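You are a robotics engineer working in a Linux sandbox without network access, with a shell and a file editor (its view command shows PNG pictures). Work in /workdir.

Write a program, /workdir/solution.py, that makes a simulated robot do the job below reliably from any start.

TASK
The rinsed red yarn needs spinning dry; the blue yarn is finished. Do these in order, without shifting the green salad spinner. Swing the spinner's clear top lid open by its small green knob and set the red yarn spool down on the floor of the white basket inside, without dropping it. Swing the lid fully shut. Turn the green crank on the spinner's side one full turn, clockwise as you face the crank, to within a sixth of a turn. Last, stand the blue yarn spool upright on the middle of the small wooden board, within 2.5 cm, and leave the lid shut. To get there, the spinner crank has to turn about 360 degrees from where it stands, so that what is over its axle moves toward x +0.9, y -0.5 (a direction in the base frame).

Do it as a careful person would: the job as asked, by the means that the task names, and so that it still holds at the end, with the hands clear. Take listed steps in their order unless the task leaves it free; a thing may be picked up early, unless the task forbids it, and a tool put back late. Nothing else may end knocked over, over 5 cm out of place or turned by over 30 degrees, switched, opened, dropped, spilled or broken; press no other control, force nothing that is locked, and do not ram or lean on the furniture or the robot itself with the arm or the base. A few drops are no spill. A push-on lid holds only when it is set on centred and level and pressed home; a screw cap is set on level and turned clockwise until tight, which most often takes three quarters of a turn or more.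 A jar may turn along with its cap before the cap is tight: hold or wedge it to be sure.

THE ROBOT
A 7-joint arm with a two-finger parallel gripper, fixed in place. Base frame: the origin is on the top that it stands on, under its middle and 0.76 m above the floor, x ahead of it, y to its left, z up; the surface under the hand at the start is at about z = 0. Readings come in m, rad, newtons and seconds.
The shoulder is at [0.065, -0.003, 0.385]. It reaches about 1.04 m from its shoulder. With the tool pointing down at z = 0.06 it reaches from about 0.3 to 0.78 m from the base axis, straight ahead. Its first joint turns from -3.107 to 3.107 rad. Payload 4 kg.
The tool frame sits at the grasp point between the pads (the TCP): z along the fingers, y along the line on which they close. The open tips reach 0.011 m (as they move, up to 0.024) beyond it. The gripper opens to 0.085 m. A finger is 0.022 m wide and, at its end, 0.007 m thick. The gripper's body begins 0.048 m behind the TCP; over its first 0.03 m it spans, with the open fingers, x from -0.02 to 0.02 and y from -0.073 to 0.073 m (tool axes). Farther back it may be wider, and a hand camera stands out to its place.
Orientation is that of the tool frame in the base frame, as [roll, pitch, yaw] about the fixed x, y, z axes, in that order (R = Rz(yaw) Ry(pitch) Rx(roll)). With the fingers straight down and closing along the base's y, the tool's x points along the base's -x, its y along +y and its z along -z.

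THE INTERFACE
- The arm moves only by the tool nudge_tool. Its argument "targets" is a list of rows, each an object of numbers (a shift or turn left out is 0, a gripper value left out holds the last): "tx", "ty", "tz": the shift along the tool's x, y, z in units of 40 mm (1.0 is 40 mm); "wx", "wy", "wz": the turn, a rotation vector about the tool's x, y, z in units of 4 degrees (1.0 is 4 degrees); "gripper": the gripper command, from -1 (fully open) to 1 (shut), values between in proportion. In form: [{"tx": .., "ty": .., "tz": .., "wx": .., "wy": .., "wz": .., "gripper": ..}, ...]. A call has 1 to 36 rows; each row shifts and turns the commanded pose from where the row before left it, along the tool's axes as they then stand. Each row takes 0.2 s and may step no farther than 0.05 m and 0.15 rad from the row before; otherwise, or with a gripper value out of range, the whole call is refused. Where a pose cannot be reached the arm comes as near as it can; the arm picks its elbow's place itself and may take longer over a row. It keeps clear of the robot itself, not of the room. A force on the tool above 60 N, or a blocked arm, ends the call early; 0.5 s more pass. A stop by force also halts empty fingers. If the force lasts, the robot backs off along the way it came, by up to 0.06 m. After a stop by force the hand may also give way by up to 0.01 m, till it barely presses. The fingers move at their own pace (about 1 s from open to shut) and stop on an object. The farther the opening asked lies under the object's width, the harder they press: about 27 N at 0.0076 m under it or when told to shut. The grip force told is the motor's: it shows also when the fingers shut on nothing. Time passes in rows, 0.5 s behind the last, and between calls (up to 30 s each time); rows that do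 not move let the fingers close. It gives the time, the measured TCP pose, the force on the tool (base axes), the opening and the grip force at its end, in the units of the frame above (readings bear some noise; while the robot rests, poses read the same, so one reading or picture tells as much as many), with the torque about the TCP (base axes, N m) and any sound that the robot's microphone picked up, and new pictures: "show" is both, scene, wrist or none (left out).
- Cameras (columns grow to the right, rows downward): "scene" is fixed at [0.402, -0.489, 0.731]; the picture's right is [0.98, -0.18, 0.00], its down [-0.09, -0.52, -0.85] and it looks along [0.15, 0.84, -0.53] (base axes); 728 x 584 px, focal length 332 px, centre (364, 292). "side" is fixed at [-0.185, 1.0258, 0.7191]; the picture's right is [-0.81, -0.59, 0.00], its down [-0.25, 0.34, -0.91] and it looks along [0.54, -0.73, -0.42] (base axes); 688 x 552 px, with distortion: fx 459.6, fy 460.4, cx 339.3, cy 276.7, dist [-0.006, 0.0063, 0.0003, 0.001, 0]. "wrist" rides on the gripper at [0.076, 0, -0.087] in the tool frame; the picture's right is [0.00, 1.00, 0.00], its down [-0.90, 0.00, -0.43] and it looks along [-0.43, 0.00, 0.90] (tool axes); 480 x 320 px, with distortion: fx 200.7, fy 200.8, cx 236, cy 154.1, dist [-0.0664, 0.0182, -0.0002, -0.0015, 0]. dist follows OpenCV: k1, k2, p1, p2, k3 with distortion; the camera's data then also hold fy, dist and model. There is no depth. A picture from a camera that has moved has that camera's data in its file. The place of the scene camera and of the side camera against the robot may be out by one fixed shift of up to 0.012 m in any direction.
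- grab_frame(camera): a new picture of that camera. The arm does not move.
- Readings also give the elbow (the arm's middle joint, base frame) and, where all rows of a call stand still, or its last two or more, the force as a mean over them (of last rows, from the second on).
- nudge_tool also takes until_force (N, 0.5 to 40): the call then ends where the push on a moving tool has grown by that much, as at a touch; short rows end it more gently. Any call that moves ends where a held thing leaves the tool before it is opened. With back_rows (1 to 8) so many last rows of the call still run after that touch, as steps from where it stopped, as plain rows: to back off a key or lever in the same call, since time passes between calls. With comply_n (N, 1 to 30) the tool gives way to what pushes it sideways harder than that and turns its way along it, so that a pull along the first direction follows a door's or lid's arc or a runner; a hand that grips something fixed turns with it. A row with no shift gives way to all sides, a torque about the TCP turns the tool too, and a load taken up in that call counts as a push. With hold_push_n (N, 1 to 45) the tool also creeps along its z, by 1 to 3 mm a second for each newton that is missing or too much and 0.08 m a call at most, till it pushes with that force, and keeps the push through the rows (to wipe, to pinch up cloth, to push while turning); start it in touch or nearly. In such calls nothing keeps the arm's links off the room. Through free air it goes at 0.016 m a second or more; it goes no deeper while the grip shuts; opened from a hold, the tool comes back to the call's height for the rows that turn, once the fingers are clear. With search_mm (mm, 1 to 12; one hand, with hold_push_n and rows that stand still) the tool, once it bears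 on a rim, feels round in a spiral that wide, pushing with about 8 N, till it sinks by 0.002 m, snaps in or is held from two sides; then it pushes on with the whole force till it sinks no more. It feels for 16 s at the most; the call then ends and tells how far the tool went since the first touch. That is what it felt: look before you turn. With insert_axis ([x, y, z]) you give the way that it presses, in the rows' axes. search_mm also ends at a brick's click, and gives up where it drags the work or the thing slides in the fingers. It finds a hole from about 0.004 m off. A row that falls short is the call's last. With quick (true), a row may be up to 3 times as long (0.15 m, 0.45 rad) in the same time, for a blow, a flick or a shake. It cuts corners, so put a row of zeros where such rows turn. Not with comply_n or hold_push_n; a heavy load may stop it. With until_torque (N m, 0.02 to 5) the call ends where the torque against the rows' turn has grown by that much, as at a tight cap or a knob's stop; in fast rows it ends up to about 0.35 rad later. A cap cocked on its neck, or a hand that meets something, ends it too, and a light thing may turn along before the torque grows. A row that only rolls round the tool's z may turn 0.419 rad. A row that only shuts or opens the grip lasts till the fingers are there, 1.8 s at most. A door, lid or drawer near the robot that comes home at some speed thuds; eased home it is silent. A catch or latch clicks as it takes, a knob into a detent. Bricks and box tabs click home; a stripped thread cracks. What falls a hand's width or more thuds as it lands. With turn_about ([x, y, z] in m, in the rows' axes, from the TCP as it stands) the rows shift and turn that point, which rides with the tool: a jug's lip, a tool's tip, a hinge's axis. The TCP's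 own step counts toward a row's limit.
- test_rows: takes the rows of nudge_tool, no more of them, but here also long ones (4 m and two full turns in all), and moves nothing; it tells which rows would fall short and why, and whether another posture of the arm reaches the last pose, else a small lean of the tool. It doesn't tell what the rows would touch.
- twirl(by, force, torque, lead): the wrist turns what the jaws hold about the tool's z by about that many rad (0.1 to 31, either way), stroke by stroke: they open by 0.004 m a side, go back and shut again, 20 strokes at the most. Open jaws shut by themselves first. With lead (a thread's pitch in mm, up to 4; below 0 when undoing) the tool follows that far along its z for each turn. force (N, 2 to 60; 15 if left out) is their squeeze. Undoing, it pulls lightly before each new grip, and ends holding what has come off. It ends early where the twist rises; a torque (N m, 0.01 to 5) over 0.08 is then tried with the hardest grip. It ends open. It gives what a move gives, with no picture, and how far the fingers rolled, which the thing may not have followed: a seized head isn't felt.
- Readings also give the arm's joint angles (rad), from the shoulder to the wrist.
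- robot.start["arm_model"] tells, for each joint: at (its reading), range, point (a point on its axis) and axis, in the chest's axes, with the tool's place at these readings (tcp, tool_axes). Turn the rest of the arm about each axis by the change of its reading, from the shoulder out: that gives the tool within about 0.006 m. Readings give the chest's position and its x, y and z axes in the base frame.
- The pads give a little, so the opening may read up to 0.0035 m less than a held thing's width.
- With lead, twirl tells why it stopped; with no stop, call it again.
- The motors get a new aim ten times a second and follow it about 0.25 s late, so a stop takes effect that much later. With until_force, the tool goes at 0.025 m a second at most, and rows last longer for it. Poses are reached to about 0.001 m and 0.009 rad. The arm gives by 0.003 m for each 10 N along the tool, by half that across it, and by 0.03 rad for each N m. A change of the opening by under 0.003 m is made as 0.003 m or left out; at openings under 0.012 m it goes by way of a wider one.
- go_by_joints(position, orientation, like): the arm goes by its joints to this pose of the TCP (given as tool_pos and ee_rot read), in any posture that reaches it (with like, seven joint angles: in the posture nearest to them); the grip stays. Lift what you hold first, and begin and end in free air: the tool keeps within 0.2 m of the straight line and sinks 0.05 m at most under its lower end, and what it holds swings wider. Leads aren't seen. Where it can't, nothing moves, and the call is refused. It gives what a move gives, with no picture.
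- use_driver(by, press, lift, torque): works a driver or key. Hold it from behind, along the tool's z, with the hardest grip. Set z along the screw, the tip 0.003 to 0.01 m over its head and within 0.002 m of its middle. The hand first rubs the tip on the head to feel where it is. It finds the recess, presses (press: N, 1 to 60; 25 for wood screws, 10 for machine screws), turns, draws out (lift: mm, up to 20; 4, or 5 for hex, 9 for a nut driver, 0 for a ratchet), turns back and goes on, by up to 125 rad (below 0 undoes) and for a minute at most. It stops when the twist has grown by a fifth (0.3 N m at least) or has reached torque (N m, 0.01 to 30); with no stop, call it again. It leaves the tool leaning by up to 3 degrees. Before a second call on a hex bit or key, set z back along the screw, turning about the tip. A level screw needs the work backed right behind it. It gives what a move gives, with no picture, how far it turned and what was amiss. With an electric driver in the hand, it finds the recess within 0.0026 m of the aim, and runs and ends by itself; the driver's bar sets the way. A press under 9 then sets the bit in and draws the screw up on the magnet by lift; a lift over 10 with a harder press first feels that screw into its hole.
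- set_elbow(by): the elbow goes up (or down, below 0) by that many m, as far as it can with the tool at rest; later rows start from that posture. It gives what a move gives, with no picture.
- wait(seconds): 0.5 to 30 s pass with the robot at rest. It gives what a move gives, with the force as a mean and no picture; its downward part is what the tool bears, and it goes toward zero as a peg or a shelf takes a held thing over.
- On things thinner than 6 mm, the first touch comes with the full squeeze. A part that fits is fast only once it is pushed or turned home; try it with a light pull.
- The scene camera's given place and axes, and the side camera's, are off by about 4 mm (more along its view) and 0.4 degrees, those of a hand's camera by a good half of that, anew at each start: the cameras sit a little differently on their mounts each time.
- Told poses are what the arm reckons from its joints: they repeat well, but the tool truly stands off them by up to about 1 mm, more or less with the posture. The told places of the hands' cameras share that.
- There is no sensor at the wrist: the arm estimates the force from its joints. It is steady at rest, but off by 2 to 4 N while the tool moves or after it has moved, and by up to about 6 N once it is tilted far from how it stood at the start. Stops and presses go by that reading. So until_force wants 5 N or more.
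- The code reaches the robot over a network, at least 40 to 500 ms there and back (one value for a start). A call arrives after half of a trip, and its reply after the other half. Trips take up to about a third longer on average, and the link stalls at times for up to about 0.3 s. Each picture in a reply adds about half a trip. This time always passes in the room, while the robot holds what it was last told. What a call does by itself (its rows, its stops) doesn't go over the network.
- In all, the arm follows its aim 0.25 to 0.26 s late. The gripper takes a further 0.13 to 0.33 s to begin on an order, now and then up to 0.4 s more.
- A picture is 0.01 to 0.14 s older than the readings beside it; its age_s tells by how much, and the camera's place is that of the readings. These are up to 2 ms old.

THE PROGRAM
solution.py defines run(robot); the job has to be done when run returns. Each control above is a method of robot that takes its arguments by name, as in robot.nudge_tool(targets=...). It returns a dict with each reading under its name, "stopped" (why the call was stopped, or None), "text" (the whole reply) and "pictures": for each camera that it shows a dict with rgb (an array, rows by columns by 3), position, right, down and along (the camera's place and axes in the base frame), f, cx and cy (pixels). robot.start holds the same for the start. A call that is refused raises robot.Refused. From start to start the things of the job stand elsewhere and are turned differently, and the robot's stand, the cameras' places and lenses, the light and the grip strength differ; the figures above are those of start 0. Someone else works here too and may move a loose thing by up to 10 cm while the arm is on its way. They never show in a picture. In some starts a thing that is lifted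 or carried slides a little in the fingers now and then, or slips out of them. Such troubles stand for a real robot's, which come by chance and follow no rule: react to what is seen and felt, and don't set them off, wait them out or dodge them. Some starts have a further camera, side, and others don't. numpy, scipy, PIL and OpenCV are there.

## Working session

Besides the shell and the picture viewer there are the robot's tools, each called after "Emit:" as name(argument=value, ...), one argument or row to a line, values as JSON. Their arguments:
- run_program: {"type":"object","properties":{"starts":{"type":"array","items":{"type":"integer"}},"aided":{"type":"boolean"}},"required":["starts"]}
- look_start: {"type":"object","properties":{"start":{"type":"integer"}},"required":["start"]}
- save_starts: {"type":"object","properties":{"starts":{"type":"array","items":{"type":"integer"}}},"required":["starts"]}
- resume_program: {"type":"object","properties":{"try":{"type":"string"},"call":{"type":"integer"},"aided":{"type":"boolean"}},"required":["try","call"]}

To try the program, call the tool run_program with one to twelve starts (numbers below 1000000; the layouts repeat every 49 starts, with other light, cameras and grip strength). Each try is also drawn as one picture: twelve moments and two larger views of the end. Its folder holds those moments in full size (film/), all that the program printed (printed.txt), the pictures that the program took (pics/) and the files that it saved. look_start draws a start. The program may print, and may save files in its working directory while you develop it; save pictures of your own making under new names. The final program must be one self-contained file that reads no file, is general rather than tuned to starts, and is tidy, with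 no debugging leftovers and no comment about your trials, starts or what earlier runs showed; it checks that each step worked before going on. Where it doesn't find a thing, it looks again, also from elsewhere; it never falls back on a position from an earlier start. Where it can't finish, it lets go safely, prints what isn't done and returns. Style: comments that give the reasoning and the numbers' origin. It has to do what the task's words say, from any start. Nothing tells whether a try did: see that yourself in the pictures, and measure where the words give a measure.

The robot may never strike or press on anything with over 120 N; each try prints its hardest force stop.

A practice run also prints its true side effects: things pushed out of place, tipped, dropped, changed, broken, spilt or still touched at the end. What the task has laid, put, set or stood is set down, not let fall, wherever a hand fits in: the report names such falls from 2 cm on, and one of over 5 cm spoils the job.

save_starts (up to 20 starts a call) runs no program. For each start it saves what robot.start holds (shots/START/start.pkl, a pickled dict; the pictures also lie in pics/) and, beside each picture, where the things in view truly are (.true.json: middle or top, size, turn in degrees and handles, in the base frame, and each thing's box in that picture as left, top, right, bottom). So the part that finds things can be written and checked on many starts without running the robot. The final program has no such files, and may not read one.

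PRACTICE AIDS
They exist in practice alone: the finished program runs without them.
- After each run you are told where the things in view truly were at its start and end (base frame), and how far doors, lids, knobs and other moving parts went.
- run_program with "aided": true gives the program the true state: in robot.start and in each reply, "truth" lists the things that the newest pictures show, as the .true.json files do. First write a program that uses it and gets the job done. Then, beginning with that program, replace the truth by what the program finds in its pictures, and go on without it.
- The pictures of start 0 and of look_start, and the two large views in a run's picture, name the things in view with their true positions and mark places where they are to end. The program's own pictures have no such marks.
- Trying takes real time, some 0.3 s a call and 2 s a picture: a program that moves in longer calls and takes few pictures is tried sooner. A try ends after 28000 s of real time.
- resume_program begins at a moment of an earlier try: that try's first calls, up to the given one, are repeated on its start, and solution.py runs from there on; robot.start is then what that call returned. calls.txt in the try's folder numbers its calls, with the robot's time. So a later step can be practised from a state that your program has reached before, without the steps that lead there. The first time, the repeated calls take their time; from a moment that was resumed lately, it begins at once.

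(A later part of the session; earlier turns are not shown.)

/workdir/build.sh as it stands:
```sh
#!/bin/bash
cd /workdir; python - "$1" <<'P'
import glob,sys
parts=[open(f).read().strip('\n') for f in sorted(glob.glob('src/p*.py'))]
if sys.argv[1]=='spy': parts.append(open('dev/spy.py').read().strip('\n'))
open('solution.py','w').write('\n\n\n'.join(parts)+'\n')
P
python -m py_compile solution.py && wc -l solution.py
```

Emit:
run_program(
  starts=[34,3,12,20],
)

```text
start 34: the program ran to its end; ended at 463 s after 238 calls; force stops 0; side effects: none; picture: runs/025_start34/film.png
truly, at the start (base frame, m): spinner lid middle [0.458, 0.031, 0.246], turned to -0.0 degrees (shut 0.0, open 95.0); yarn spool middle [0.695, 0.13, 0.045], turned -17.0 degrees; spinner crank middle [0.624, 0.085, 0.045], turned to -0.0 degrees (shut 0.0, open 360.0); yarn spool middle [0.749, -0.169, 0.045], turned 163.0 degrees; breakfast board middle [0.715, 0.28, 0.006], turned 178.0 degrees
truly, at the end (base frame, m): spinner lid middle [0.459, 0.031, 0.246], turned to -0.0 degrees (shut 0.0, open 95.0); yarn spool middle [0.462, 0.034, 0.164], turned 128.0 degrees; spinner basket top [0.458, 0.033, 0.119], turned 19.0 degrees; spinner crank middle [0.625, 0.083, 0.045], turned to 360.5 degrees (shut 0.0, open 360.0); yarn spool middle [0.716, 0.283, 0.057], turned -119.0 degrees; breakfast board middle [0.715, 0.28, 0.006], turned 178.0 degrees; spinner basket middle [0.458, 0.033, 0.146], turned to 2162.7 degrees (shut 0.0, open 360.0); salad spinner middle [0.46, 0.036, 0.125], turned 17.0 degrees
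truly, parts that move: spinner lid turns from 0 (shut) to 95 (open) degrees: -0 at the start, -0 to 91.4 on the way, -0 at the end; spinner crank turns from 0 (shut) to 360 (open) degrees: -0 at the start, -0 to 360.6 on the way, 360.5 at the end; spinner basket turns from 0 (shut) to 360 (open) degrees: -0 at the start, -0 to -0 on the way, -0 at the end; spinner basket turns from 0 (shut) to 360 (open) degrees: -0 at the start, -0 to 2163.5 on the way, 2162.7 at the end; spinner basket turns from 0 (shut) to 360 (open) degrees: 0 at the start, 0 to 0 on the way, 0 at the end; spinner basket turns from 0 (shut) to 360 (open) degrees: 1049.3 at the start, 1045.7 to 2162.7 on the way, 2162.7 at the end; spinner basket turns from 0 (shut) to 360 (open) degrees: 1422 at the start, 1422 to 1424.1 on the way, 1423.9 at the end; spinner basket turns from 0 (shut) to 360 (open) degrees: 1790.6 at the start, 1789.6 to 1790.6 on the way, 1789.6 at the end
Trying to set the red spool into the basket: the red spool has slipped out of the fingers.
All done.

start 3: the program ran to its end; ended at 365 s after 197 calls; force stops 0; side effects: none; picture: runs/025_start3/film.png
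truly, at the start (base frame, m): spinner lid middle [0.354, -0.113, 0.246], turned to -0.0 degrees (shut 0.0, open 95.0); yarn spool middle [0.505, 0.184, 0.045], turned 156.0 degrees; spinner basket top [0.351, -0.112, 0.119], turned 84.0 degrees; spinner crank middle [0.369, 0.061, 0.045], turned to -0.0 degrees (shut 0.0, open 360.0); yarn spool middle [0.692, 0.109, 0.045], turned 75.0 degrees; breakfast board middle [0.66, 0.44, 0.006], turned 89.0 degrees
truly, at the end (base frame, m): spinner lid middle [0.354, -0.112, 0.246], turned to -0.0 degrees (shut 0.0, open 95.0); yarn spool middle [0.354, -0.115, 0.164], turned 142.0 degrees; spinner basket top [0.351, -0.112, 0.119], turned 81.0 degrees; spinner crank middle [0.367, 0.062, 0.045], turned to 359.4 degrees (shut 0.0, open 360.0); yarn spool middle [0.662, 0.442, 0.057], turned 148.0 degrees; breakfast board middle [0.66, 0.44, 0.006], turned 89.0 degrees
truly, parts that move: spinner lid turns from 0 (shut) to 95 (open) degrees: -0 at the start, -0 to 91.4 on the way, -0 at the end; spinner crank turns from 0 (shut) to 360 (open) degrees: -0 at the start, -0 to 359.4 on the way, 359.4 at the end; spinner basket turns from 0 (shut) to 360 (open) degrees: -0 at the start, -0 to 2156.4 on the way, 2156.4 at the end; spinner basket turns from 0 (shut) to 360 (open) degrees: -0 at the start, -0 to -0 on the way, -0 at the end; spinner basket turns from 0 (shut) to 360 (open) degrees: -0 at the start, -0 to 709.2 on the way, 707.7 at the end; spinner basket turns from 0 (shut) to 360 (open) degrees: 0.2 at the start, 0.2 to 2156.4 on the way, 2156.4 at the end; spinner basket turns from 0 (shut) to 360 (open) degrees: 1069.6 at the start, 1069.6 to 1435.5 on the way, 1435.5 at the end
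All done.

start 12: the program ran to its end; ended at 501 s after 257 calls; force stops 0; side effects: none; picture: runs/025_start12/film.png
truly, at the start (base frame, m): spinner lid middle [0.449, 0.19, 0.246], turned to -0.0 degrees (shut 0.0, open 95.0); yarn spool middle [0.728, 0.011, 0.045], turned 27.0 degrees; spinner crank middle [0.623, 0.21, 0.045], turned to -0.0 degrees (shut 0.0, open 360.0); yarn spool middle [0.601, -0.151, 0.045], turned -151.0 degrees; breakfast board middle [0.885, -0.144, 0.006], turned 66.0 degrees; spinner basket middle [0.449, 0.193, 0.146], turned to -0.0 degrees (shut 0.0, open 360.0)
truly, at the end (base frame, m): spinner lid middle [0.451, 0.188, 0.246], turned to -0.0 degrees (shut 0.0, open 95.0); yarn spool middle [0.439, 0.223, 0.164], turned -62.0 degrees; spinner crank middle [0.624, 0.21, 0.045], turned to 355.8 degrees (shut 0.0, open 360.0); yarn spool middle [0.882, -0.143, 0.057], turned -42.0 degrees; breakfast board middle [0.885, -0.144, 0.006], turned 66.0 degrees
truly, parts that move: spinner lid turns from 0 (shut) to 95 (open) degrees: -0 at the start, -0 to 91.7 on the way, -0 at the end; spinner crank turns from 0 (shut) to 360 (open) degrees: -0 at the start, -0 to 355.8 on the way, 355.8 at the end; spinner basket turns from 0 (shut) to 360 (open) degrees: -0 at the start, -0.1 to 2134.6 on the way, 2134.6 at the end; spinner basket turns from 0 (shut) to 360 (open) degrees: -0 at the start, -0 to -0 on the way, 0 at the end; spinner basket turns from 0 (shut) to 360 (open) degrees: 0 at the start, -0.1 to 0 on the way, -0.1 at the end; spinner basket turns from 0 (shut) to 360 (open) degrees: 688.1 at the start, 684.3 to 1050.6 on the way, 1048.6 at the end; spinner basket turns from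 0 (shut) to 360 (open) degrees: 1409.2 at the start, 1409.2 to 1409.9 on the way, 1409.9 at the end
Trying to set the red spool into the basket: the red spool has slipped out of the fingers.
Trying to stand the blue spool on the board: the blue spool has slipped out of the fingers.
All done.

start 20: the program ran to its end; ended at 517 s after 220 calls; force stops 0; side effects: none; picture: runs/025_start20/film.png
truly, at the start (base frame, m): spinner lid middle [0.48, 0.06, 0.246], turned to -0.0 degrees (shut 0.0, open 95.0); yarn spool middle [0.747, -0.08, 0.045], turned 58.0 degrees; spinner basket top [0.477, 0.061, 0.119], turned 56.0 degrees; spinner crank middle [0.575, 0.206, 0.045], turned to -0.0 degrees (shut 0.0, open 360.0); yarn spool middle [0.686, -0.168, 0.045], turned 60.0 degrees; breakfast board middle [0.888, 0.013, 0.006], turned 106.0 degrees
truly, at the end (base frame, m): spinner lid middle [0.479, 0.062, 0.246], turned to -0.0 degrees (shut 0.0, open 95.0); yarn spool middle [0.478, 0.065, 0.164], turned 152.0 degrees; spinner crank middle [0.576, 0.207, 0.045], turned to 358.9 degrees (shut 0.0, open 360.0); yarn spool middle [0.884, 0.011, 0.057], turned -167.0 degrees; breakfast board middle [0.888, 0.013, 0.006], turned 106.0 degrees; spinner basket middle [0.477, 0.063, 0.146], turned to 2153.1 degrees (shut 0.0, open 360.0); salad spinner middle [0.476, 0.067, 0.125], turned 55.0 degrees
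truly, parts that move: spinner lid turns from 0 (shut) to 95 (open) degrees: -0 at the start, -0 to 91.6 on the way, -0 at the end; spinner crank turns from 0 (shut) to 360 (open) degrees: -0 at the start, -0.5 to 358.9 on the way, 358.9 at the end; spinner basket turns from 0 (shut) to 360 (open) degrees: -0 at the start, -0 to -0 on the way, -0 at the end; spinner basket turns from 0 (shut) to 360 (open) degrees: -0 at the start, -2.9 to 2153.1 on the way, 2153.1 at the end; spinner basket turns from 0 (shut) to 360 (open) degrees: 0 at the start, -0.4 to 0 on the way, -0.4 at the end; spinner basket turns from 0 (shut) to 360 (open) degrees: -0.4 at the start, -0.4 to -0.4 on the way, -0.4 at the end; spinner basket turns from 0 (shut) to 360 (open) degrees: 349.4 at the start, 344.5 to 349.4 on the way, 344.5 at the end; spinner basket turns from 0 (shut) to 360 (open) degrees: 705.2 at the start, 704.5 to 705.8 on the way, 704.5 at the end
Trying to stand the blue spool on the board: the blue spool has slipped out of the fingers.
All done.
```

```bash
cd /workdir && awk 'length>100' src/*.py; ./build.sh && grep -n -i -E "spy|inject|log\(|open\(|pickle|truth|import os|start [0-9]|trial" solution.py; python -m pyflakes solution.py 2>&1 | head; md5sum solution.py; cp solution.py old/v7/solution_clean.py
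```

```text
1412 solution.py
1036:            return -np.log(0.2 + contrast(columns, *wanted).sum(1)).sum(0)
python3.13: No module named pyflakes
9792d049d67a4e8bca754f392e955406  solution.py
```

Emit:
run_program(
  starts=[36,37,38,39,40,41,42,43,44,45,46,47],
)

```text
start 36: the program ran to its end; ended at 370 s after 194 calls; force stops 0; side effects: none; picture: runs/026_start36/film.png
truly, at the start (base frame, m): spinner lid middle [0.287, 0.231, 0.246], turned to -0.0 degrees (shut 0.0, open 95.0); yarn spool middle [0.613, 0.149, 0.045], turned -59.0 degrees; spinner basket top [0.284, 0.23, 0.119], turned 111.0 degrees; spinner crank middle [0.221, 0.393, 0.045], turned to -0.0 degrees (shut 0.0, open 360.0); yarn spool middle [0.429, -0.064, 0.045], turned -53.0 degrees; breakfast board middle [0.767, 0.171, 0.006], turned -143.0 degrees
truly, at the end (base frame, m): spinner lid middle [0.288, 0.233, 0.246], turned to -0.0 degrees (shut 0.0, open 95.0); yarn spool middle [0.283, 0.234, 0.164], turned 39.0 degrees; spinner basket top [0.285, 0.232, 0.119], turned 93.0 degrees; spinner crank middle [0.221, 0.394, 0.045], turned to 357.1 degrees (shut 0.0, open 360.0); yarn spool middle [0.77, 0.171, 0.057], turned 92.0 degrees; breakfast board middle [0.767, 0.171, 0.006], turned -143.0 degrees; spinner basket middle [0.285, 0.232, 0.146], turned to 2142.3 degrees (shut 0.0, open 360.0); salad spinner middle [0.282, 0.233, 0.125], turned 111.0 degrees
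truly, parts that move: spinner lid turns from 0 (shut) to 95 (open) degrees: -0 at the start, -0 to 91.3 on the way, -0 at the end; spinner crank turns from 0 (shut) to 360 (open) degrees: -0 at the start, -0 to 357.1 on the way, 357.1 at the end; spinner basket turns from 0 (shut) to 360 (open) degrees: -0 at the start, -0 to -0 on the way, -0 at the end; spinner basket turns from 0 (shut) to 360 (open) degrees: -0 at the start, -0 to 1063.1 on the way, 1063 at the end; spinner basket turns from 0 (shut) to 360 (open) degrees: -0 at the start, -0 to -0 on the way, -0 at the end; spinner basket turns from 0 (shut) to 360 (open) degrees: -0 at the start, -0 to -0 on the way, -0 at the end; spinner basket turns from 0 (shut) to 360 (open) degrees: -0 at the start, -0 to -0 on the way, -0 at the end; spinner basket turns from 0 (shut) to 360 (open) degrees: 345.9 at the start, 343 to 345.9 on the way, 343 at the end
All done.

start 37: the program ran to its end; ended at 435 s after 208 calls; force stops 0; side effects: none; picture: runs/026_start37/film.png
truly, at the start (base frame, m): spinner lid middle [0.367, 0.693, 0.246], turned to -0.0 degrees (shut 0.0, open 95.0); yarn spool middle [0.632, 0.369, 0.045], turned 80.0 degrees; spinner crank middle [0.25, 0.564, 0.045], turned to -0.0 degrees (shut 0.0, open 360.0); yarn spool middle [0.317, 0.348, 0.045], turned 29.0 degrees; breakfast board middle [0.618, 0.243, 0.006], turned 79.0 degrees
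truly, at the end (base frame, m): spinner lid middle [0.368, 0.694, 0.246], turned to -0.0 degrees (shut 0.0, open 95.0); yarn spool middle [0.373, 0.697, 0.164], turned 36.0 degrees; spinner basket top [0.37, 0.692, 0.119], turned -160.0 degrees; spinner crank middle [0.251, 0.564, 0.045], turned to 355.7 degrees (shut 0.0, open 360.0); yarn spool middle [0.617, 0.246, 0.057], turned 91.0 degrees; breakfast board middle [0.618, 0.243, 0.006], turned 79.0 degrees
truly, parts that move: spinner lid turns from 0 (shut) to 95 (open) degrees: -0 at the start, -0 to 89.8 on the way, -0 at the end; spinner crank turns from 0 (shut) to 360 (open) degrees: -0 at the start, -0.1 to 355.7 on the way, 355.7 at the end; spinner basket turns from 0 (shut) to 360 (open) degrees: -0 at the start, -0.4 to -0 on the way, -0.4 at the end; spinner basket turns from 0 (shut) to 360 (open) degrees: -0 at the start, -0.6 to 2134.1 on the way, 2134.1 at the end
All done.

start 38: the program ran to its end; ended at 72 s after 31 calls; force stops 0; side effects: none; picture: runs/026_start38/film.png
truly, at the start (base frame, m): spinner lid middle [0.61, 0.139, 0.246], turned to -0.0 degrees (shut 0.0, open 95.0); yarn spool middle [0.931, 0.087, 0.045], turned 134.0 degrees; spinner crank middle [0.685, -0.019, 0.045], turned to -0.0 degrees (shut 0.0, open 360.0); yarn spool middle [0.745, -0.206, 0.045], turned 149.0 degrees; breakfast board middle [0.882, -0.077, 0.006], turned 67.0 degrees
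truly, at the end (base frame, m): spinner lid middle [0.61, 0.139, 0.246], turned to -0.0 degrees (shut 0.0, open 95.0); yarn spool middle [0.931, 0.087, 0.045], turned 134.0 degrees; spinner basket top [0.612, 0.14, 0.119], turned -65.0 degrees; spinner crank middle [0.685, -0.019, 0.045], turned to -0.0 degrees (shut 0.0, open 360.0); yarn spool middle [0.745, -0.206, 0.045], turned 149.0 degrees; breakfast board middle [0.882, -0.077, 0.006], turned 67.0 degrees; spinner basket middle [0.612, 0.14, 0.146], turned to -0.0 degrees (shut 0.0, open 360.0); salad spinner middle [0.616, 0.139, 0.125], turned -65.0 degrees
truly, parts that move: spinner lid turns from 0 (shut) to 95 (open) degrees: -0 at the start, -0 to -0 on the way, -0 at the end; spinner crank turns from 0 (shut) to 360 (open) degrees: -0 at the start, -0 to -0 on the way, -0 at the end; spinner basket turns from 0 (shut) to 360 (open) degrees: -0 at the start, -0 to -0 on the way, -0 at the end; spinner basket turns from 0 (shut) to 360 (open) degrees: -0 at the start, -0 to -0 on the way, -0 at the end
Trying to open the lid: the arm has no room to swing the lid.
Trying to open the lid: the arm has no room to swing the lid.
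Trying to open the lid: the arm has no room to swing the lid.
Trying to open the lid: the arm has no room to swing the lid.
Trying to open the lid: the arm has no room to swing the lid.
Not done: open the lid; set the red spool into the basket; shut the lid; turn the crank; stand the blue spool on the board.

start 39: the program ran to its end; ended at 381 s after 196 calls; force stops 0; side effects: none; picture: runs/026_start39/film.png
truly, at the start (base frame, m): spinner lid middle [0.31, 0.151, 0.246], turned to -0.0 degrees (shut 0.0, open 95.0); yarn spool middle [0.27, 0.503, 0.045], turned -166.0 degrees; spinner basket top [0.307, 0.151, 0.119], turned 93.0 degrees; spinner crank middle [0.297, 0.325, 0.045], turned to -0.0 degrees (shut 0.0, open 360.0); yarn spool middle [0.456, 0.533, 0.045], turned -37.0 degrees; breakfast board middle [0.041, 0.813, 0.006], turned -125.0 degrees
truly, at the end (base frame, m): spinner lid middle [0.311, 0.151, 0.246], turned to -0.0 degrees (shut 0.0, open 95.0); yarn spool middle [0.311, 0.151, 0.164], turned 154.0 degrees; spinner basket top [0.309, 0.151, 0.119], turned 100.0 degrees; spinner crank middle [0.299, 0.325, 0.045], turned to 361.1 degrees (shut 0.0, open 360.0); yarn spool middle [0.04, 0.812, 0.057], turned -46.0 degrees; breakfast board middle [0.041, 0.813, 0.006], turned -125.0 degrees
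truly, parts that move: spinner lid turns from 0 (shut) to 95 (open) degrees: -0 at the start, -0 to 91.7 on the way, -0 at the end; spinner crank turns from 0 (shut) to 360 (open) degrees: -0 at the start, -0 to 361.1 on the way, 361.1 at the end; spinner basket turns from 0 (shut) to 360 (open) degrees: -0 at the start, -0 to -0 on the way, -0 at the end; spinner basket turns from 0 (shut) to 360 (open) degrees: -0 at the start, -0 to 1073.6 on the way, 1073.6 at the end; spinner basket turns from 0 (shut) to 360 (open) degrees: -0 at the start, -0 to -0 on the way, -0 at the end; spinner basket turns from 0 (shut) to 360 (open) degrees: 0 at the start, 0 to 0.3 on the way, 0.3 at the end; spinner basket turns from 0 (shut) to 360 (open) degrees: 0.3 at the start, 0.3 to 4.5 on the way, 4.5 at the end; spinner basket turns from 0 (shut) to 360 (open) degrees: 353.9 at the start, 353.9 to 353.9 on the way, 353.9 at the end
All done.

start 40: the program ran to its end; ended at 427 s after 217 calls; force stops 0; side effects: none; picture: runs/026_start40/film.png
truly, at the start (base frame, m): spinner lid middle [0.377, 0.385, 0.546], turned to -0.0 degrees (shut 0.0, open 95.0); yarn spool middle [0.663, 0.215, 0.345], turned -179.0 degrees; spinner crank middle [0.206, 0.354, 0.345], turned to -0.0 degrees (shut 0.0, open 360.0); yarn spool middle [0.558, 0.005, 0.345], turned -167.0 degrees; breakfast board middle [0.779, 0.059, 0.306], turned 147.0 degrees; spinner basket middle [0.378, 0.382, 0.446], turned to -0.0 degrees (shut 0.0, open 360.0); salad spinner middle [0.376, 0.379, 0.425], turned -171.0 degrees
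truly, at the end (base frame, m): spinner lid middle [0.377, 0.386, 0.546], turned to -0.0 degrees (shut 0.0, open 95.0); yarn spool middle [0.392, 0.388, 0.464], turned 141.0 degrees; spinner basket top [0.378, 0.384, 0.419], turned -164.0 degrees; spinner crank middle [0.205, 0.357, 0.345], turned to 361.2 degrees (shut 0.0, open 360.0); yarn spool middle [0.779, 0.059, 0.357], turned 147.0 degrees; breakfast board middle [0.779, 0.059, 0.306], turned 147.0 degrees
truly, parts that move: spinner lid turns from 0 (shut) to 95 (open) degrees: -0 at the start, -0 to 90.4 on the way, -0 at the end; spinner crank turns from 0 (shut) to 360 (open) degrees: -0 at the start, -0 to 361.2 on the way, 361.2 at the end; spinner basket turns from 0 (shut) to 360 (open) degrees: -0 at the start, -0 to 2167.3 on the way, 2167.3 at the end; spinner basket turns from 0 (shut) to 360 (open) degrees: -0 at the start, -0 to 652.1 on the way, 644.7 at the end; spinner basket turns from 0 (shut) to 360 (open) degrees: -0 at the start, -0 to 1 on the way, 0.6 at the end; spinner basket turns from 0 (shut) to 360 (open) degrees: 0.6 at the start, 0.6 to 7.3 on the way, 7.3 at the end; spinner basket turns from 0 (shut) to 360 (open) degrees: 1004.2 at the start, 1004.2 to 1004.8 on the way, 1004.8 at the end; spinner basket turns from 0 (shut) to 360 (open) degrees: 1007.3 at the start, 1007.3 to 1377 on the way, 1377 at the end
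Trying to turn the crank: the arm stopped short (out of reach).
All done.

start 41: the program ran to its end; ended at 391 s after 201 calls; force stops 0; side effects: none; picture: runs/026_start41/film.png
truly, at the start (base frame, m): spinner lid middle [0.435, -0.026, 0.246], turned to -0.0 degrees (shut 0.0, open 95.0); yarn spool middle [0.788, 0.044, 0.045], turned -44.0 degrees; spinner basket top [0.432, -0.028, 0.119], turned 117.0 degrees; spinner crank middle [0.352, 0.127, 0.045], turned to -0.0 degrees (shut 0.0, open 360.0); yarn spool middle [0.643, -0.302, 0.045], turned 98.0 degrees; breakfast board middle [0.751, -0.13, 0.006], turned -135.0 degrees; spinner basket middle [0.432, -0.028, 0.146], turned to -0.0 degrees (shut 0.0, open 360.0)
truly, at the end (base frame, m): spinner lid middle [0.436, -0.028, 0.246], turned to -0.0 degrees (shut 0.0, open 95.0); yarn spool middle [0.431, -0.044, 0.164], turned -120.0 degrees; spinner crank middle [0.355, 0.126, 0.045], turned to 360.8 degrees (shut 0.0, open 360.0); yarn spool middle [0.75, -0.131, 0.057], turned 97.0 degrees; breakfast board middle [0.751, -0.13, 0.006], turned -135.0 degrees; spinner basket middle [0.434, -0.029, 0.146], turned to 2164.8 degrees (shut 0.0, open 360.0); salad spinner middle [0.43, -0.028, 0.125], turned 117.0 degrees
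truly, parts that move: spinner lid turns from 0 (shut) to 95 (open) degrees: -0 at the start, -0 to 91.6 on the way, -0 at the end; spinner crank turns from 0 (shut) to 360 (open) degrees: -0 at the start, -0 to 360.8 on the way, 360.8 at the end; spinner basket turns from 0 (shut) to 360 (open) degrees: -0 at the start, -0 to -0 on the way, 0 at the end; spinner basket turns from 0 (shut) to 360 (open) degrees: -0 at the start, -0 to 709.1 on the way, 709.1 at the end; spinner basket turns from 0 (shut) to 360 (open) degrees: -0 at the start, -0 to 2164.8 on the way, 2164.8 at the end; spinner basket turns from 0 (shut) to 360 (open) degrees: 0.2 at the start, 0.2 to 5.6 on the way, 5.6 at the end; spinner basket turns from 0 (shut) to 360 (open) degrees: 357.7 at the start, 356.6 to 1435.5 on the way, 1435.5 at the end; spinner basket turns from 0 (shut) to 360 (open) degrees: 1797.7 at the start, 1797.7 to 2165 on the way, 2164.8 at the end
All done.

start 42: the program ran to its end; ended at 417 s after 193 calls; force stops 0; side effects: none; picture: runs/026_start42/film.png
truly, at the start (base frame, m): spinner lid middle [0.475, 0.234, 0.246], turned to -0.0 degrees (shut 0.0, open 95.0); yarn spool middle [0.688, -0.083, 0.045], turned -73.0 degrees; spinner basket top [0.473, 0.232, 0.119], turned 134.0 degrees; spinner crank middle [0.352, 0.358, 0.045], turned to -0.0 degrees (shut 0.0, open 360.0); yarn spool middle [0.344, -0.152, 0.045], turned 35.0 degrees; breakfast board middle [0.629, -0.372, 0.006], turned 96.0 degrees
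truly, at the end (base frame, m): spinner lid middle [0.476, 0.234, 0.246], turned to -0.0 degrees (shut 0.0, open 95.0); yarn spool middle [0.475, 0.23, 0.164], turned 176.0 degrees; spinner basket top [0.474, 0.232, 0.119], turned 98.0 degrees; spinner crank middle [0.35, 0.355, 0.045], turned to 354.0 degrees (shut 0.0, open 360.0); yarn spool middle [0.625, -0.373, 0.057], turned -104.0 degrees; breakfast board middle [0.629, -0.372, 0.006], turned 96.0 degrees
truly, parts that move: spinner lid turns from 0 (shut) to 95 (open) degrees: -0 at the start, -0 to 91.9 on the way, -0 at the end; spinner crank turns from 0 (shut) to 360 (open) degrees: -0 at the start, -0 to 354 on the way, 354 at the end; spinner basket turns from 0 (shut) to 360 (open) degrees: -0 at the start, -0 to -0 on the way, -0 at the end; spinner basket turns from 0 (shut) to 360 (open) degrees: -0 at the start, -0 to 2124.1 on the way, 2124.1 at the end; spinner basket turns from 0 (shut) to 360 (open) degrees: -0 at the start, -0 to 1.5 on the way, 1.5 at the end; spinner basket turns from 0 (shut) to 360 (open) degrees: 716.1 at the start, 715.4 to 2124.1 on the way, 2124.1 at the end; spinner basket turns from 0 (shut) to 360 (open) degrees: 1081.4 at the start, 1081.4 to 1393.3 on the way, 1392.6 at the end
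All done.

start 43: the program ran to its end; ended at 342 s after 192 calls; force stops 0; side effects: none; picture: runs/026_start43/film.png
truly, at the start (base frame, m): spinner lid middle [0.376, 0.169, 0.246], turned to -0.0 degrees (shut 0.0, open 95.0); yarn spool middle [0.666, -0.027, 0.045], turned 123.0 degrees; spinner basket top [0.374, 0.17, 0.119], turned 50.0 degrees; spinner crank middle [0.485, 0.305, 0.045], turned to -0.0 degrees (shut 0.0, open 360.0); yarn spool middle [0.565, -0.161, 0.045], turned 140.0 degrees; breakfast board middle [0.868, -0.047, 0.006], turned -149.0 degrees
truly, at the end (base frame, m): spinner lid middle [0.376, 0.17, 0.246], turned to -0.0 degrees (shut 0.0, open 95.0); yarn spool middle [0.377, 0.172, 0.164], turned -146.0 degrees; spinner basket top [0.374, 0.172, 0.119], turned 55.0 degrees; spinner crank middle [0.486, 0.305, 0.045], turned to 360.8 degrees (shut 0.0, open 360.0); yarn spool middle [0.869, -0.048, 0.057], turned 55.0 degrees; breakfast board middle [0.868, -0.047, 0.006], turned -149.0 degrees
truly, parts that move: spinner lid turns from 0 (shut) to 95 (open) degrees: -0 at the start, -0 to 92.8 on the way, -0 at the end; spinner crank turns from 0 (shut) to 360 (open) degrees: -0 at the start, -0.2 to 360.8 on the way, 360.8 at the end; spinner basket turns from 0 (shut) to 360 (open) degrees: -0 at the start, -0 to -0 on the way, -0 at the end; spinner basket turns from 0 (shut) to 360 (open) degrees: -0 at the start, -0 to 356.8 on the way, 356.8 at the end; spinner basket turns from 0 (shut) to 360 (open) degrees: 0.2 at the start, 0.2 to 0.2 on the way, 0.2 at the end; spinner basket turns from 0 (shut) to 360 (open) degrees: 0.2 at the start, 0.2 to 0.2 on the way, 0.2 at the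 end; spinner basket turns from 0 (shut) to 360 (open) degrees: -1.4 at the start, -1.4 to -1.4 on the way, -1.4 at the end; spinner basket turns from 0 (shut) to 360 (open) degrees: 354.2 at the start, 354.2 to 2164.8 on the way, 2164.8 at the end
All done.

start 44: the program ran to its end; ended at 79 s after 32 calls; force stops 0; side effects: none; picture: runs/026_start44/film.png
truly, at the start (base frame, m): spinner lid middle [0.582, 0.29, 0.546], turned to -0.0 degrees (shut 0.0, open 95.0); yarn spool middle [0.695, 0.014, 0.345], turned 77.0 degrees; spinner basket top [0.583, 0.293, 0.419], turned -25.0 degrees; spinner crank middle [0.741, 0.219, 0.345], turned to -0.0 degrees (shut 0.0, open 360.0); yarn spool middle [0.562, -0.064, 0.345], turned 9.0 degrees; breakfast board middle [0.995, 0.003, 0.306], turned -14.0 degrees; spinner basket middle [0.583, 0.293, 0.446], turned to -0.0 degrees (shut 0.0, open 360.0)
truly, at the end (base frame, m): spinner lid middle [0.582, 0.29, 0.546], turned to -0.0 degrees (shut 0.0, open 95.0); yarn spool middle [0.695, 0.014, 0.345], turned 77.0 degrees; spinner basket top [0.583, 0.293, 0.419], turned -25.0 degrees; spinner crank middle [0.741, 0.219, 0.345], turned to -0.0 degrees (shut 0.0, open 360.0); yarn spool middle [0.562, -0.064, 0.345], turned 9.0 degrees; breakfast board middle [0.995, 0.003, 0.306], turned -14.0 degrees; spinner basket middle [0.583, 0.293, 0.446], turned to -0.0 degrees (shut 0.0, open 360.0); salad spinner middle [0.586, 0.294, 0.425], turned -25.0 degrees
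truly, parts that move: spinner lid turns from 0 (shut) to 95 (open) degrees: -0 at the start, -0 to -0 on the way, -0 at the end; spinner crank turns from 0 (shut) to 360 (open) degrees: -0 at the start, -0 to -0 on the way, -0 at the end; spinner basket turns from 0 (shut) to 360 (open) degrees: -0 at the start, -0 to -0 on the way, -0 at the end
Trying to open the lid: the arm has no room to swing the lid.
Trying to open the lid: the arm has no room to swing the lid.
Trying to open the lid: the arm has no room to swing the lid.
Trying to open the lid: the arm has no room to swing the lid.
Trying to open the lid: the arm has no room to swing the lid.
Not done: open the lid; set the red spool into the basket; shut the lid; turn the crank; stand the blue spool on the board.

start 45: the program ran to its end; ended at 193 s after 79 calls; force stops 0; side effects: none; picture: runs/026_start45/film.png
truly, at the start (base frame, m): spinner lid middle [0.566, 0.364, 0.546], turned to -0.0 degrees (shut 0.0, open 95.0); yarn spool middle [0.868, 0.249, 0.345], turned -105.0 degrees; spinner crank middle [0.504, 0.201, 0.345], turned to -0.0 degrees (shut 0.0, open 360.0); yarn spool middle [0.53, 0.077, 0.345], turned 97.0 degrees; breakfast board middle [0.929, -0.055, 0.306], turned -29.0 degrees
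truly, at the end (base frame, m): spinner lid middle [0.705, 0.314, 0.682], turned to 92.5 degrees (shut 0.0, open 95.0); yarn spool middle [0.853, 0.239, 0.345], turned -104.0 degrees; spinner crank middle [0.509, 0.204, 0.345], turned to 0.0 degrees (shut 0.0, open 360.0); yarn spool middle [0.53, 0.077, 0.345], turned 97.0 degrees; breakfast board middle [0.929, -0.055, 0.306], turned -29.0 degrees; spinner basket middle [0.572, 0.366, 0.446], turned to 0.1 degrees (shut 0.0, open 360.0); salad spinner middle [0.574, 0.363, 0.425], turned -111.0 degrees
truly, parts that move: spinner lid turns from 0 (shut) to 95 (open) degrees: -0 at the start, -0 to 92.5 on the way, 92.5 at the end; spinner crank turns from 0 (shut) to 360 (open) degrees: -0 at the start, -0 to -0 on the way, 0 at the end; spinner basket turns from 0 (shut) to 360 (open) degrees: -0 at the start, -0 to 0.1 on the way, 0.1 at the end; spinner basket turns from 0 (shut) to 360 (open) degrees: -0 at the start, -0 to -0 on the way, -0 at the end
Trying to set the red spool into the basket: the arm has no room to set the red spool down.
Trying to set the red spool into the basket: the arm has no room to set the red spool down.
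Trying to set the red spool into the basket: the arm has no room to set the red spool down.
Trying to set the red spool into the basket: the arm has no room to set the red spool down.
Trying to set the red spool into the basket: the arm has no room to set the red spool down.
Not done: set the red spool into the basket; shut the lid; turn the crank; stand the blue spool on the board.

start 46: the program ran to its end; ended at 48 s after 27 calls; force stops 0; side effects: none; picture: runs/026_start46/film.png
truly, at the start (base frame, m): spinner lid middle [0.179, 0.765, 0.246], turned to -0.0 degrees (shut 0.0, open 95.0); yarn spool middle [0.451, 0.519, 0.045], turned 172.0 degrees; spinner crank middle [0.12, 0.601, 0.045], turned to -0.0 degrees (shut 0.0, open 360.0); yarn spool middle [0.088, 0.424, 0.045], turned -62.0 degrees; breakfast board middle [0.408, 0.386, 0.006], turned 76.0 degrees
truly, at the end (base frame, m): spinner lid middle [0.179, 0.765, 0.246], turned to -0.0 degrees (shut 0.0, open 95.0); yarn spool middle [0.451, 0.519, 0.045], turned 172.0 degrees; spinner crank middle [0.12, 0.601, 0.045], turned to -0.0 degrees (shut 0.0, open 360.0); yarn spool middle [0.088, 0.424, 0.045], turned -62.0 degrees; breakfast board middle [0.408, 0.386, 0.006], turned 76.0 degrees
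truly, parts that move: spinner lid turns from 0 (shut) to 95 (open) degrees: -0 at the start, -0 to -0 on the way, -0 at the end; spinner crank turns from 0 (shut) to 360 (open) degrees: -0 at the start, -0 to -0 on the way, -0 at the end
Trying to find the things: the arm stopped short (out of reach).
Trying to find the things: the arm stopped short (out of reach).
Trying to find the things: the arm stopped short (out of reach).
Trying to find the things: the arm stopped short (out of reach).
Trying to find the things: the arm stopped short (out of reach).
Not done: find the things; open the lid; set the red spool into the basket; shut the lid; turn the crank; stand the blue spool on the board.

start 47: the program ran to its end; ended at 361 s after 187 calls; force stops 0; side effects: none; picture: runs/026_start47/film.png
truly, at the start (base frame, m): spinner lid middle [0.482, 0.342, 0.246], turned to -0.0 degrees (shut 0.0, open 95.0); yarn spool middle [0.609, 0.081, 0.045], turned -156.0 degrees; spinner basket top [0.48, 0.34, 0.119], turned 124.0 degrees; spinner crank middle [0.383, 0.485, 0.045], turned to -0.0 degrees (shut 0.0, open 360.0); yarn spool middle [0.425, 0.029, 0.045], turned -139.0 degrees; breakfast board middle [0.696, -0.163, 0.006], turned 87.0 degrees
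truly, at the end (base frame, m): spinner lid middle [0.481, 0.342, 0.246], turned to -0.0 degrees (shut 0.0, open 95.0); yarn spool middle [0.481, 0.341, 0.164], turned -137.0 degrees; spinner basket top [0.479, 0.34, 0.119], turned 89.0 degrees; spinner crank middle [0.378, 0.483, 0.045], turned to 354.3 degrees (shut 0.0, open 360.0); yarn spool middle [0.695, -0.165, 0.057], turned 77.0 degrees; breakfast board middle [0.696, -0.163, 0.006], turned 87.0 degrees
truly, parts that move: spinner lid turns from 0 (shut) to 95 (open) degrees: -0 at the start, -0 to 91.6 on the way, -0 at the end; spinner crank turns from 0 (shut) to 360 (open) degrees: -0 at the start, -0 to 354.3 on the way, 354.3 at the end; spinner basket turns from 0 (shut) to 360 (open) degrees: -0 at the start, -0 to -0 on the way, 0 at the end; spinner basket turns from 0 (shut) to 360 (open) degrees: -0 at the start, -0 to 2125.8 on the way, 2125.8 at the end; spinner basket turns from 0 (shut) to 360 (open) degrees: -0 at the start, -0 to -0 on the way, 0 at the end; spinner basket turns from 0 (shut) to 360 (open) degrees: 0 at the start, 0 to 4.7 on the way, 4.7 at the end; spinner basket turns from 0 (shut) to 360 (open) degrees: 358.6 at the start, 358.6 to 361.4 on the way, 361.4 at the end; spinner basket turns from 0 (shut) to 360 (open) degrees: 717.1 at the start, 716.9 to 1073.2 on the way, 1071.3 at the end
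All done.
```

View /workdir/runs/026_start38/film.png

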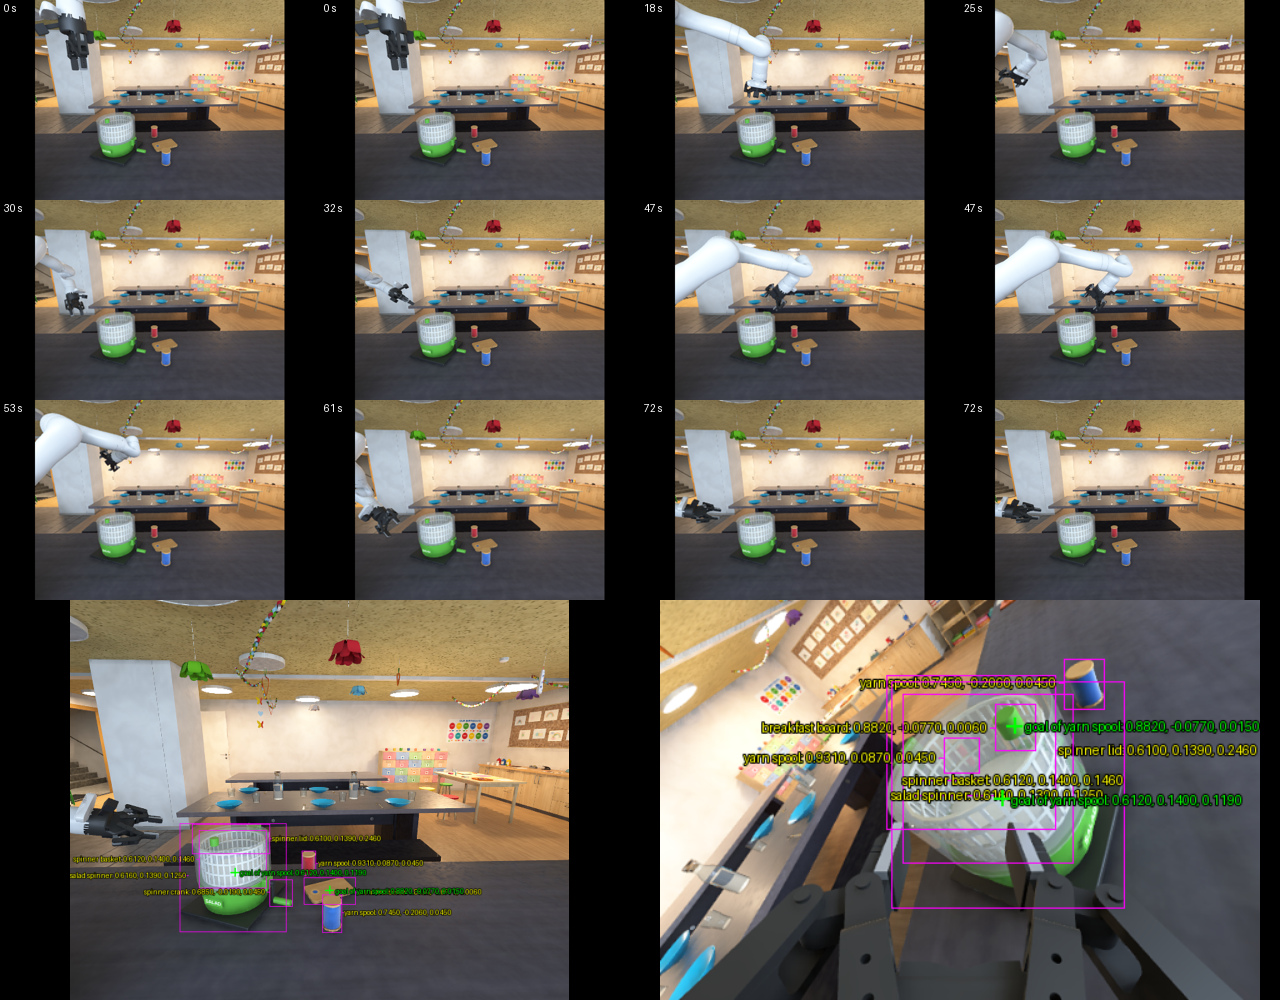

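View /workdir/runs/026_start44/film.png

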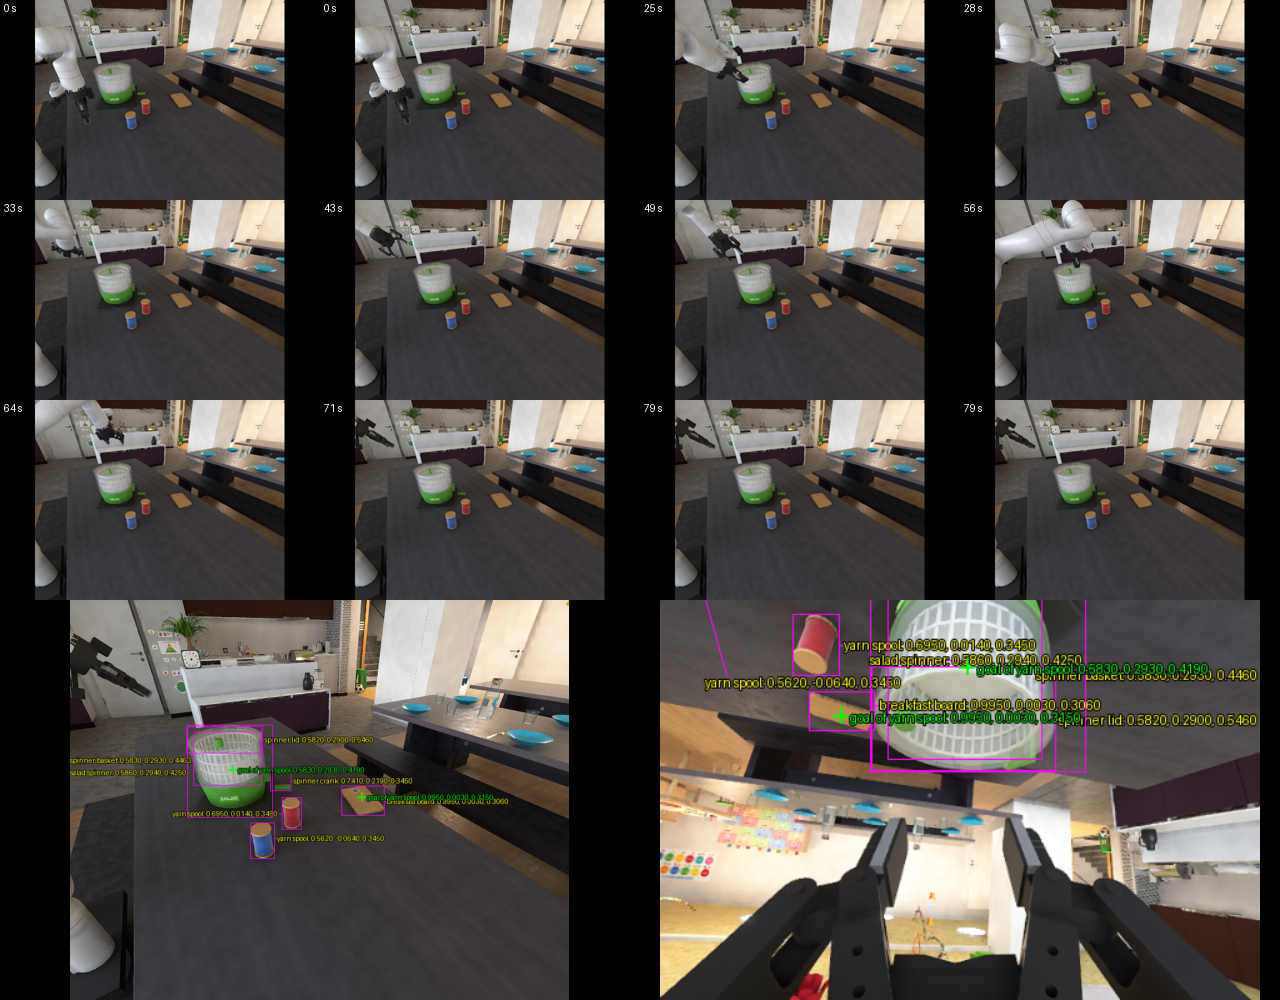

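View /workdir/runs/026_start45/film.png

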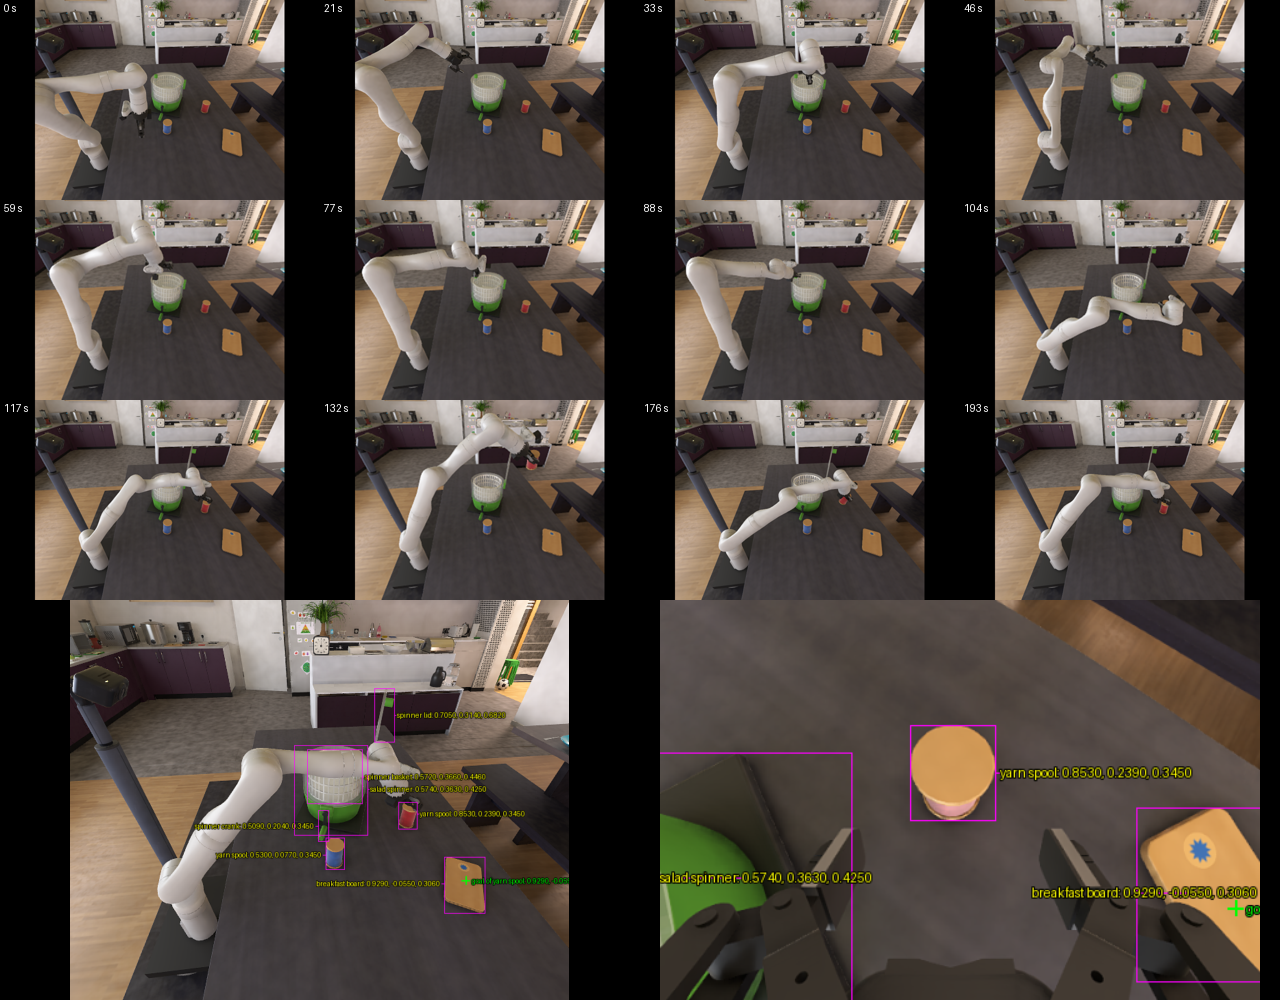

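View /workdir/runs/026_start46/film.png

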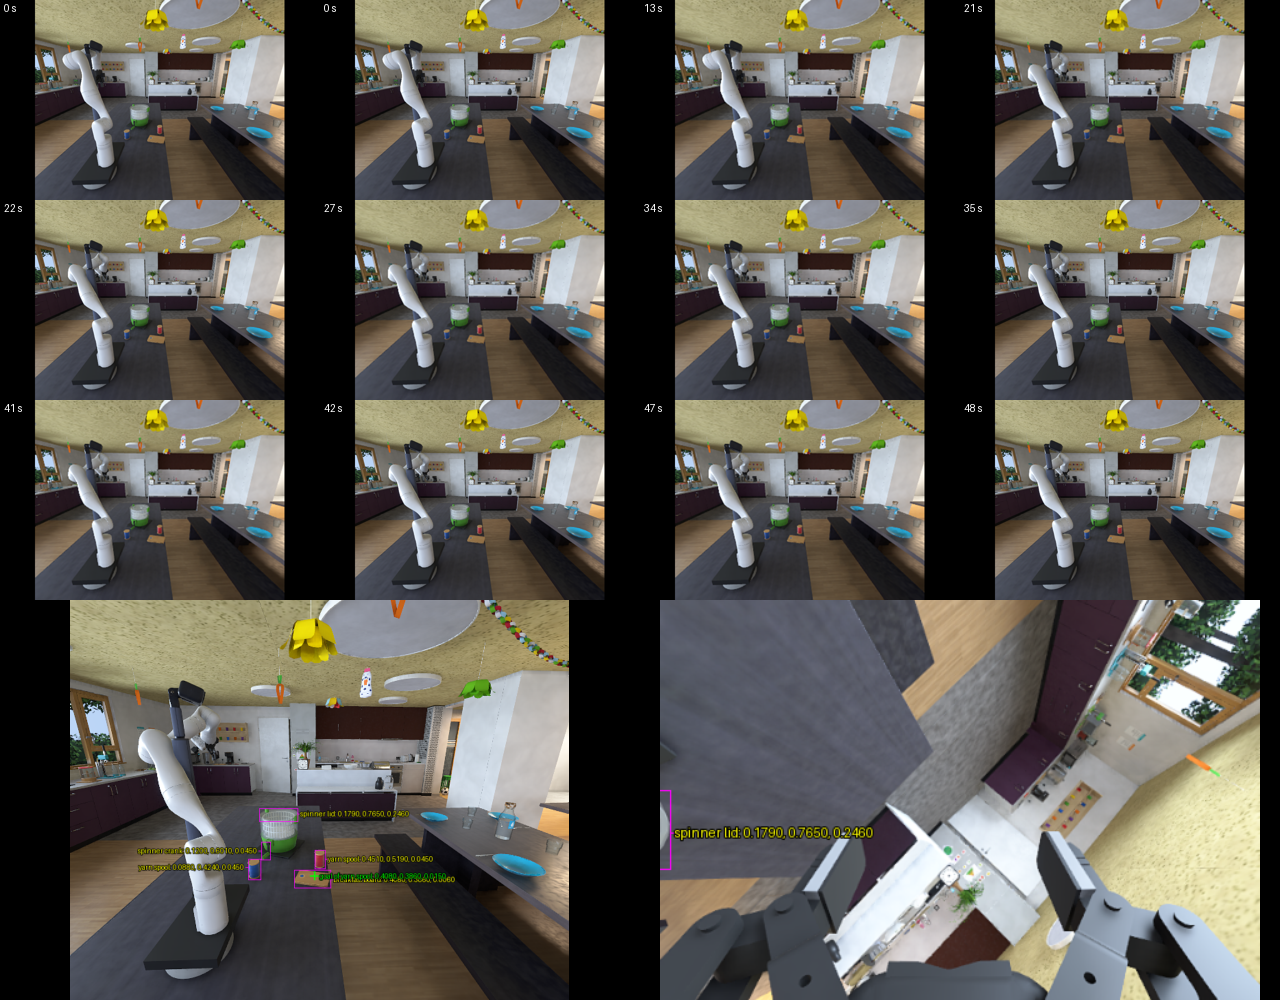

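```bash
cd /workdir; ls runs/026_start46; cut -c1-260 runs/026_start46/calls.txt; echo; grep -n -v grab_frame runs/026_start40/calls.txt | cut -c1-200 | sed -n 60,100p
```

```text
calls.txt
film
film.png
pics
printed.txt
solution.py
1 0.1 s grab_frame
2 0.3 s grab_frame
3 0.5 s grab_frame
4 17.6 s nudge_tool
5 21.4 s nudge_tool
6 21.5 s grab_frame
7 21.7 s grab_frame
8 21.9 s grab_frame
9 28.2 s nudge_tool
10 28.4 s grab_frame
11 28.6 s grab_frame
12 28.8 s grab_frame
13 35.0 s nudge_tool
14 35.1 s grab_frame
15 35.3 s grab_frame
16 35.5 s grab_frame
17 41.6 s nudge_tool
18 41.8 s grab_frame
19 42.0 s grab_frame
20 42.1 s grab_frame
21 47.9 s nudge_tool

102:102 215.2 s nudge_tool
103:103 216.5 s nudge_tool
104:104 220.2 s go_by_joints
105:105 221.9 s go_by_joints
106:106 223.7 s go_by_joints
110:110 227.7 s nudge_tool
111:111 229.7 s nudge_tool
112:112 234.2 s nudge_tool
113:113 235.4 s nudge_tool
114:114 236.7 s nudge_tool
115:115 238.9 s go_by_joints
116:116 241.1 s go_by_joints
117:117 243.3 s go_by_joints
118:118 244.6 s go_by_joints
122:122 248.6 s nudge_tool
123:123 250.8 s nudge_tool
124:124 255.2 s nudge_tool
125:125 256.9 s nudge_tool
126:126 258.3 s nudge_tool
127:127 266.4 s nudge_tool
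128:128 267.4 s nudge_tool
129:129 270.1 s go_by_joints
130:130 271.9 s go_by_joints
131:131 274.5 s nudge_tool
132:132 278.4 s go_by_joints
133:133 282.4 s go_by_joints
137:137 286.4 s nudge_tool
138:138 288.6 s nudge_tool
139:139 293.0 s nudge_tool
140:140 294.7 s nudge_tool
141:141 295.9 s nudge_tool
142:142 299.6 s go_by_joints
143:143 302.9 s nudge_tool
144:144 307.8 s go_by_joints
148:148 311.8 s nudge_tool
149:149 313.9 s nudge_tool
150:150 318.4 s nudge_tool
151:151 319.6 s nudge_tool
152:152 320.9 s nudge_tool
153:153 323.7 s go_by_joints
154:154 325.8 s go_by_joints
```

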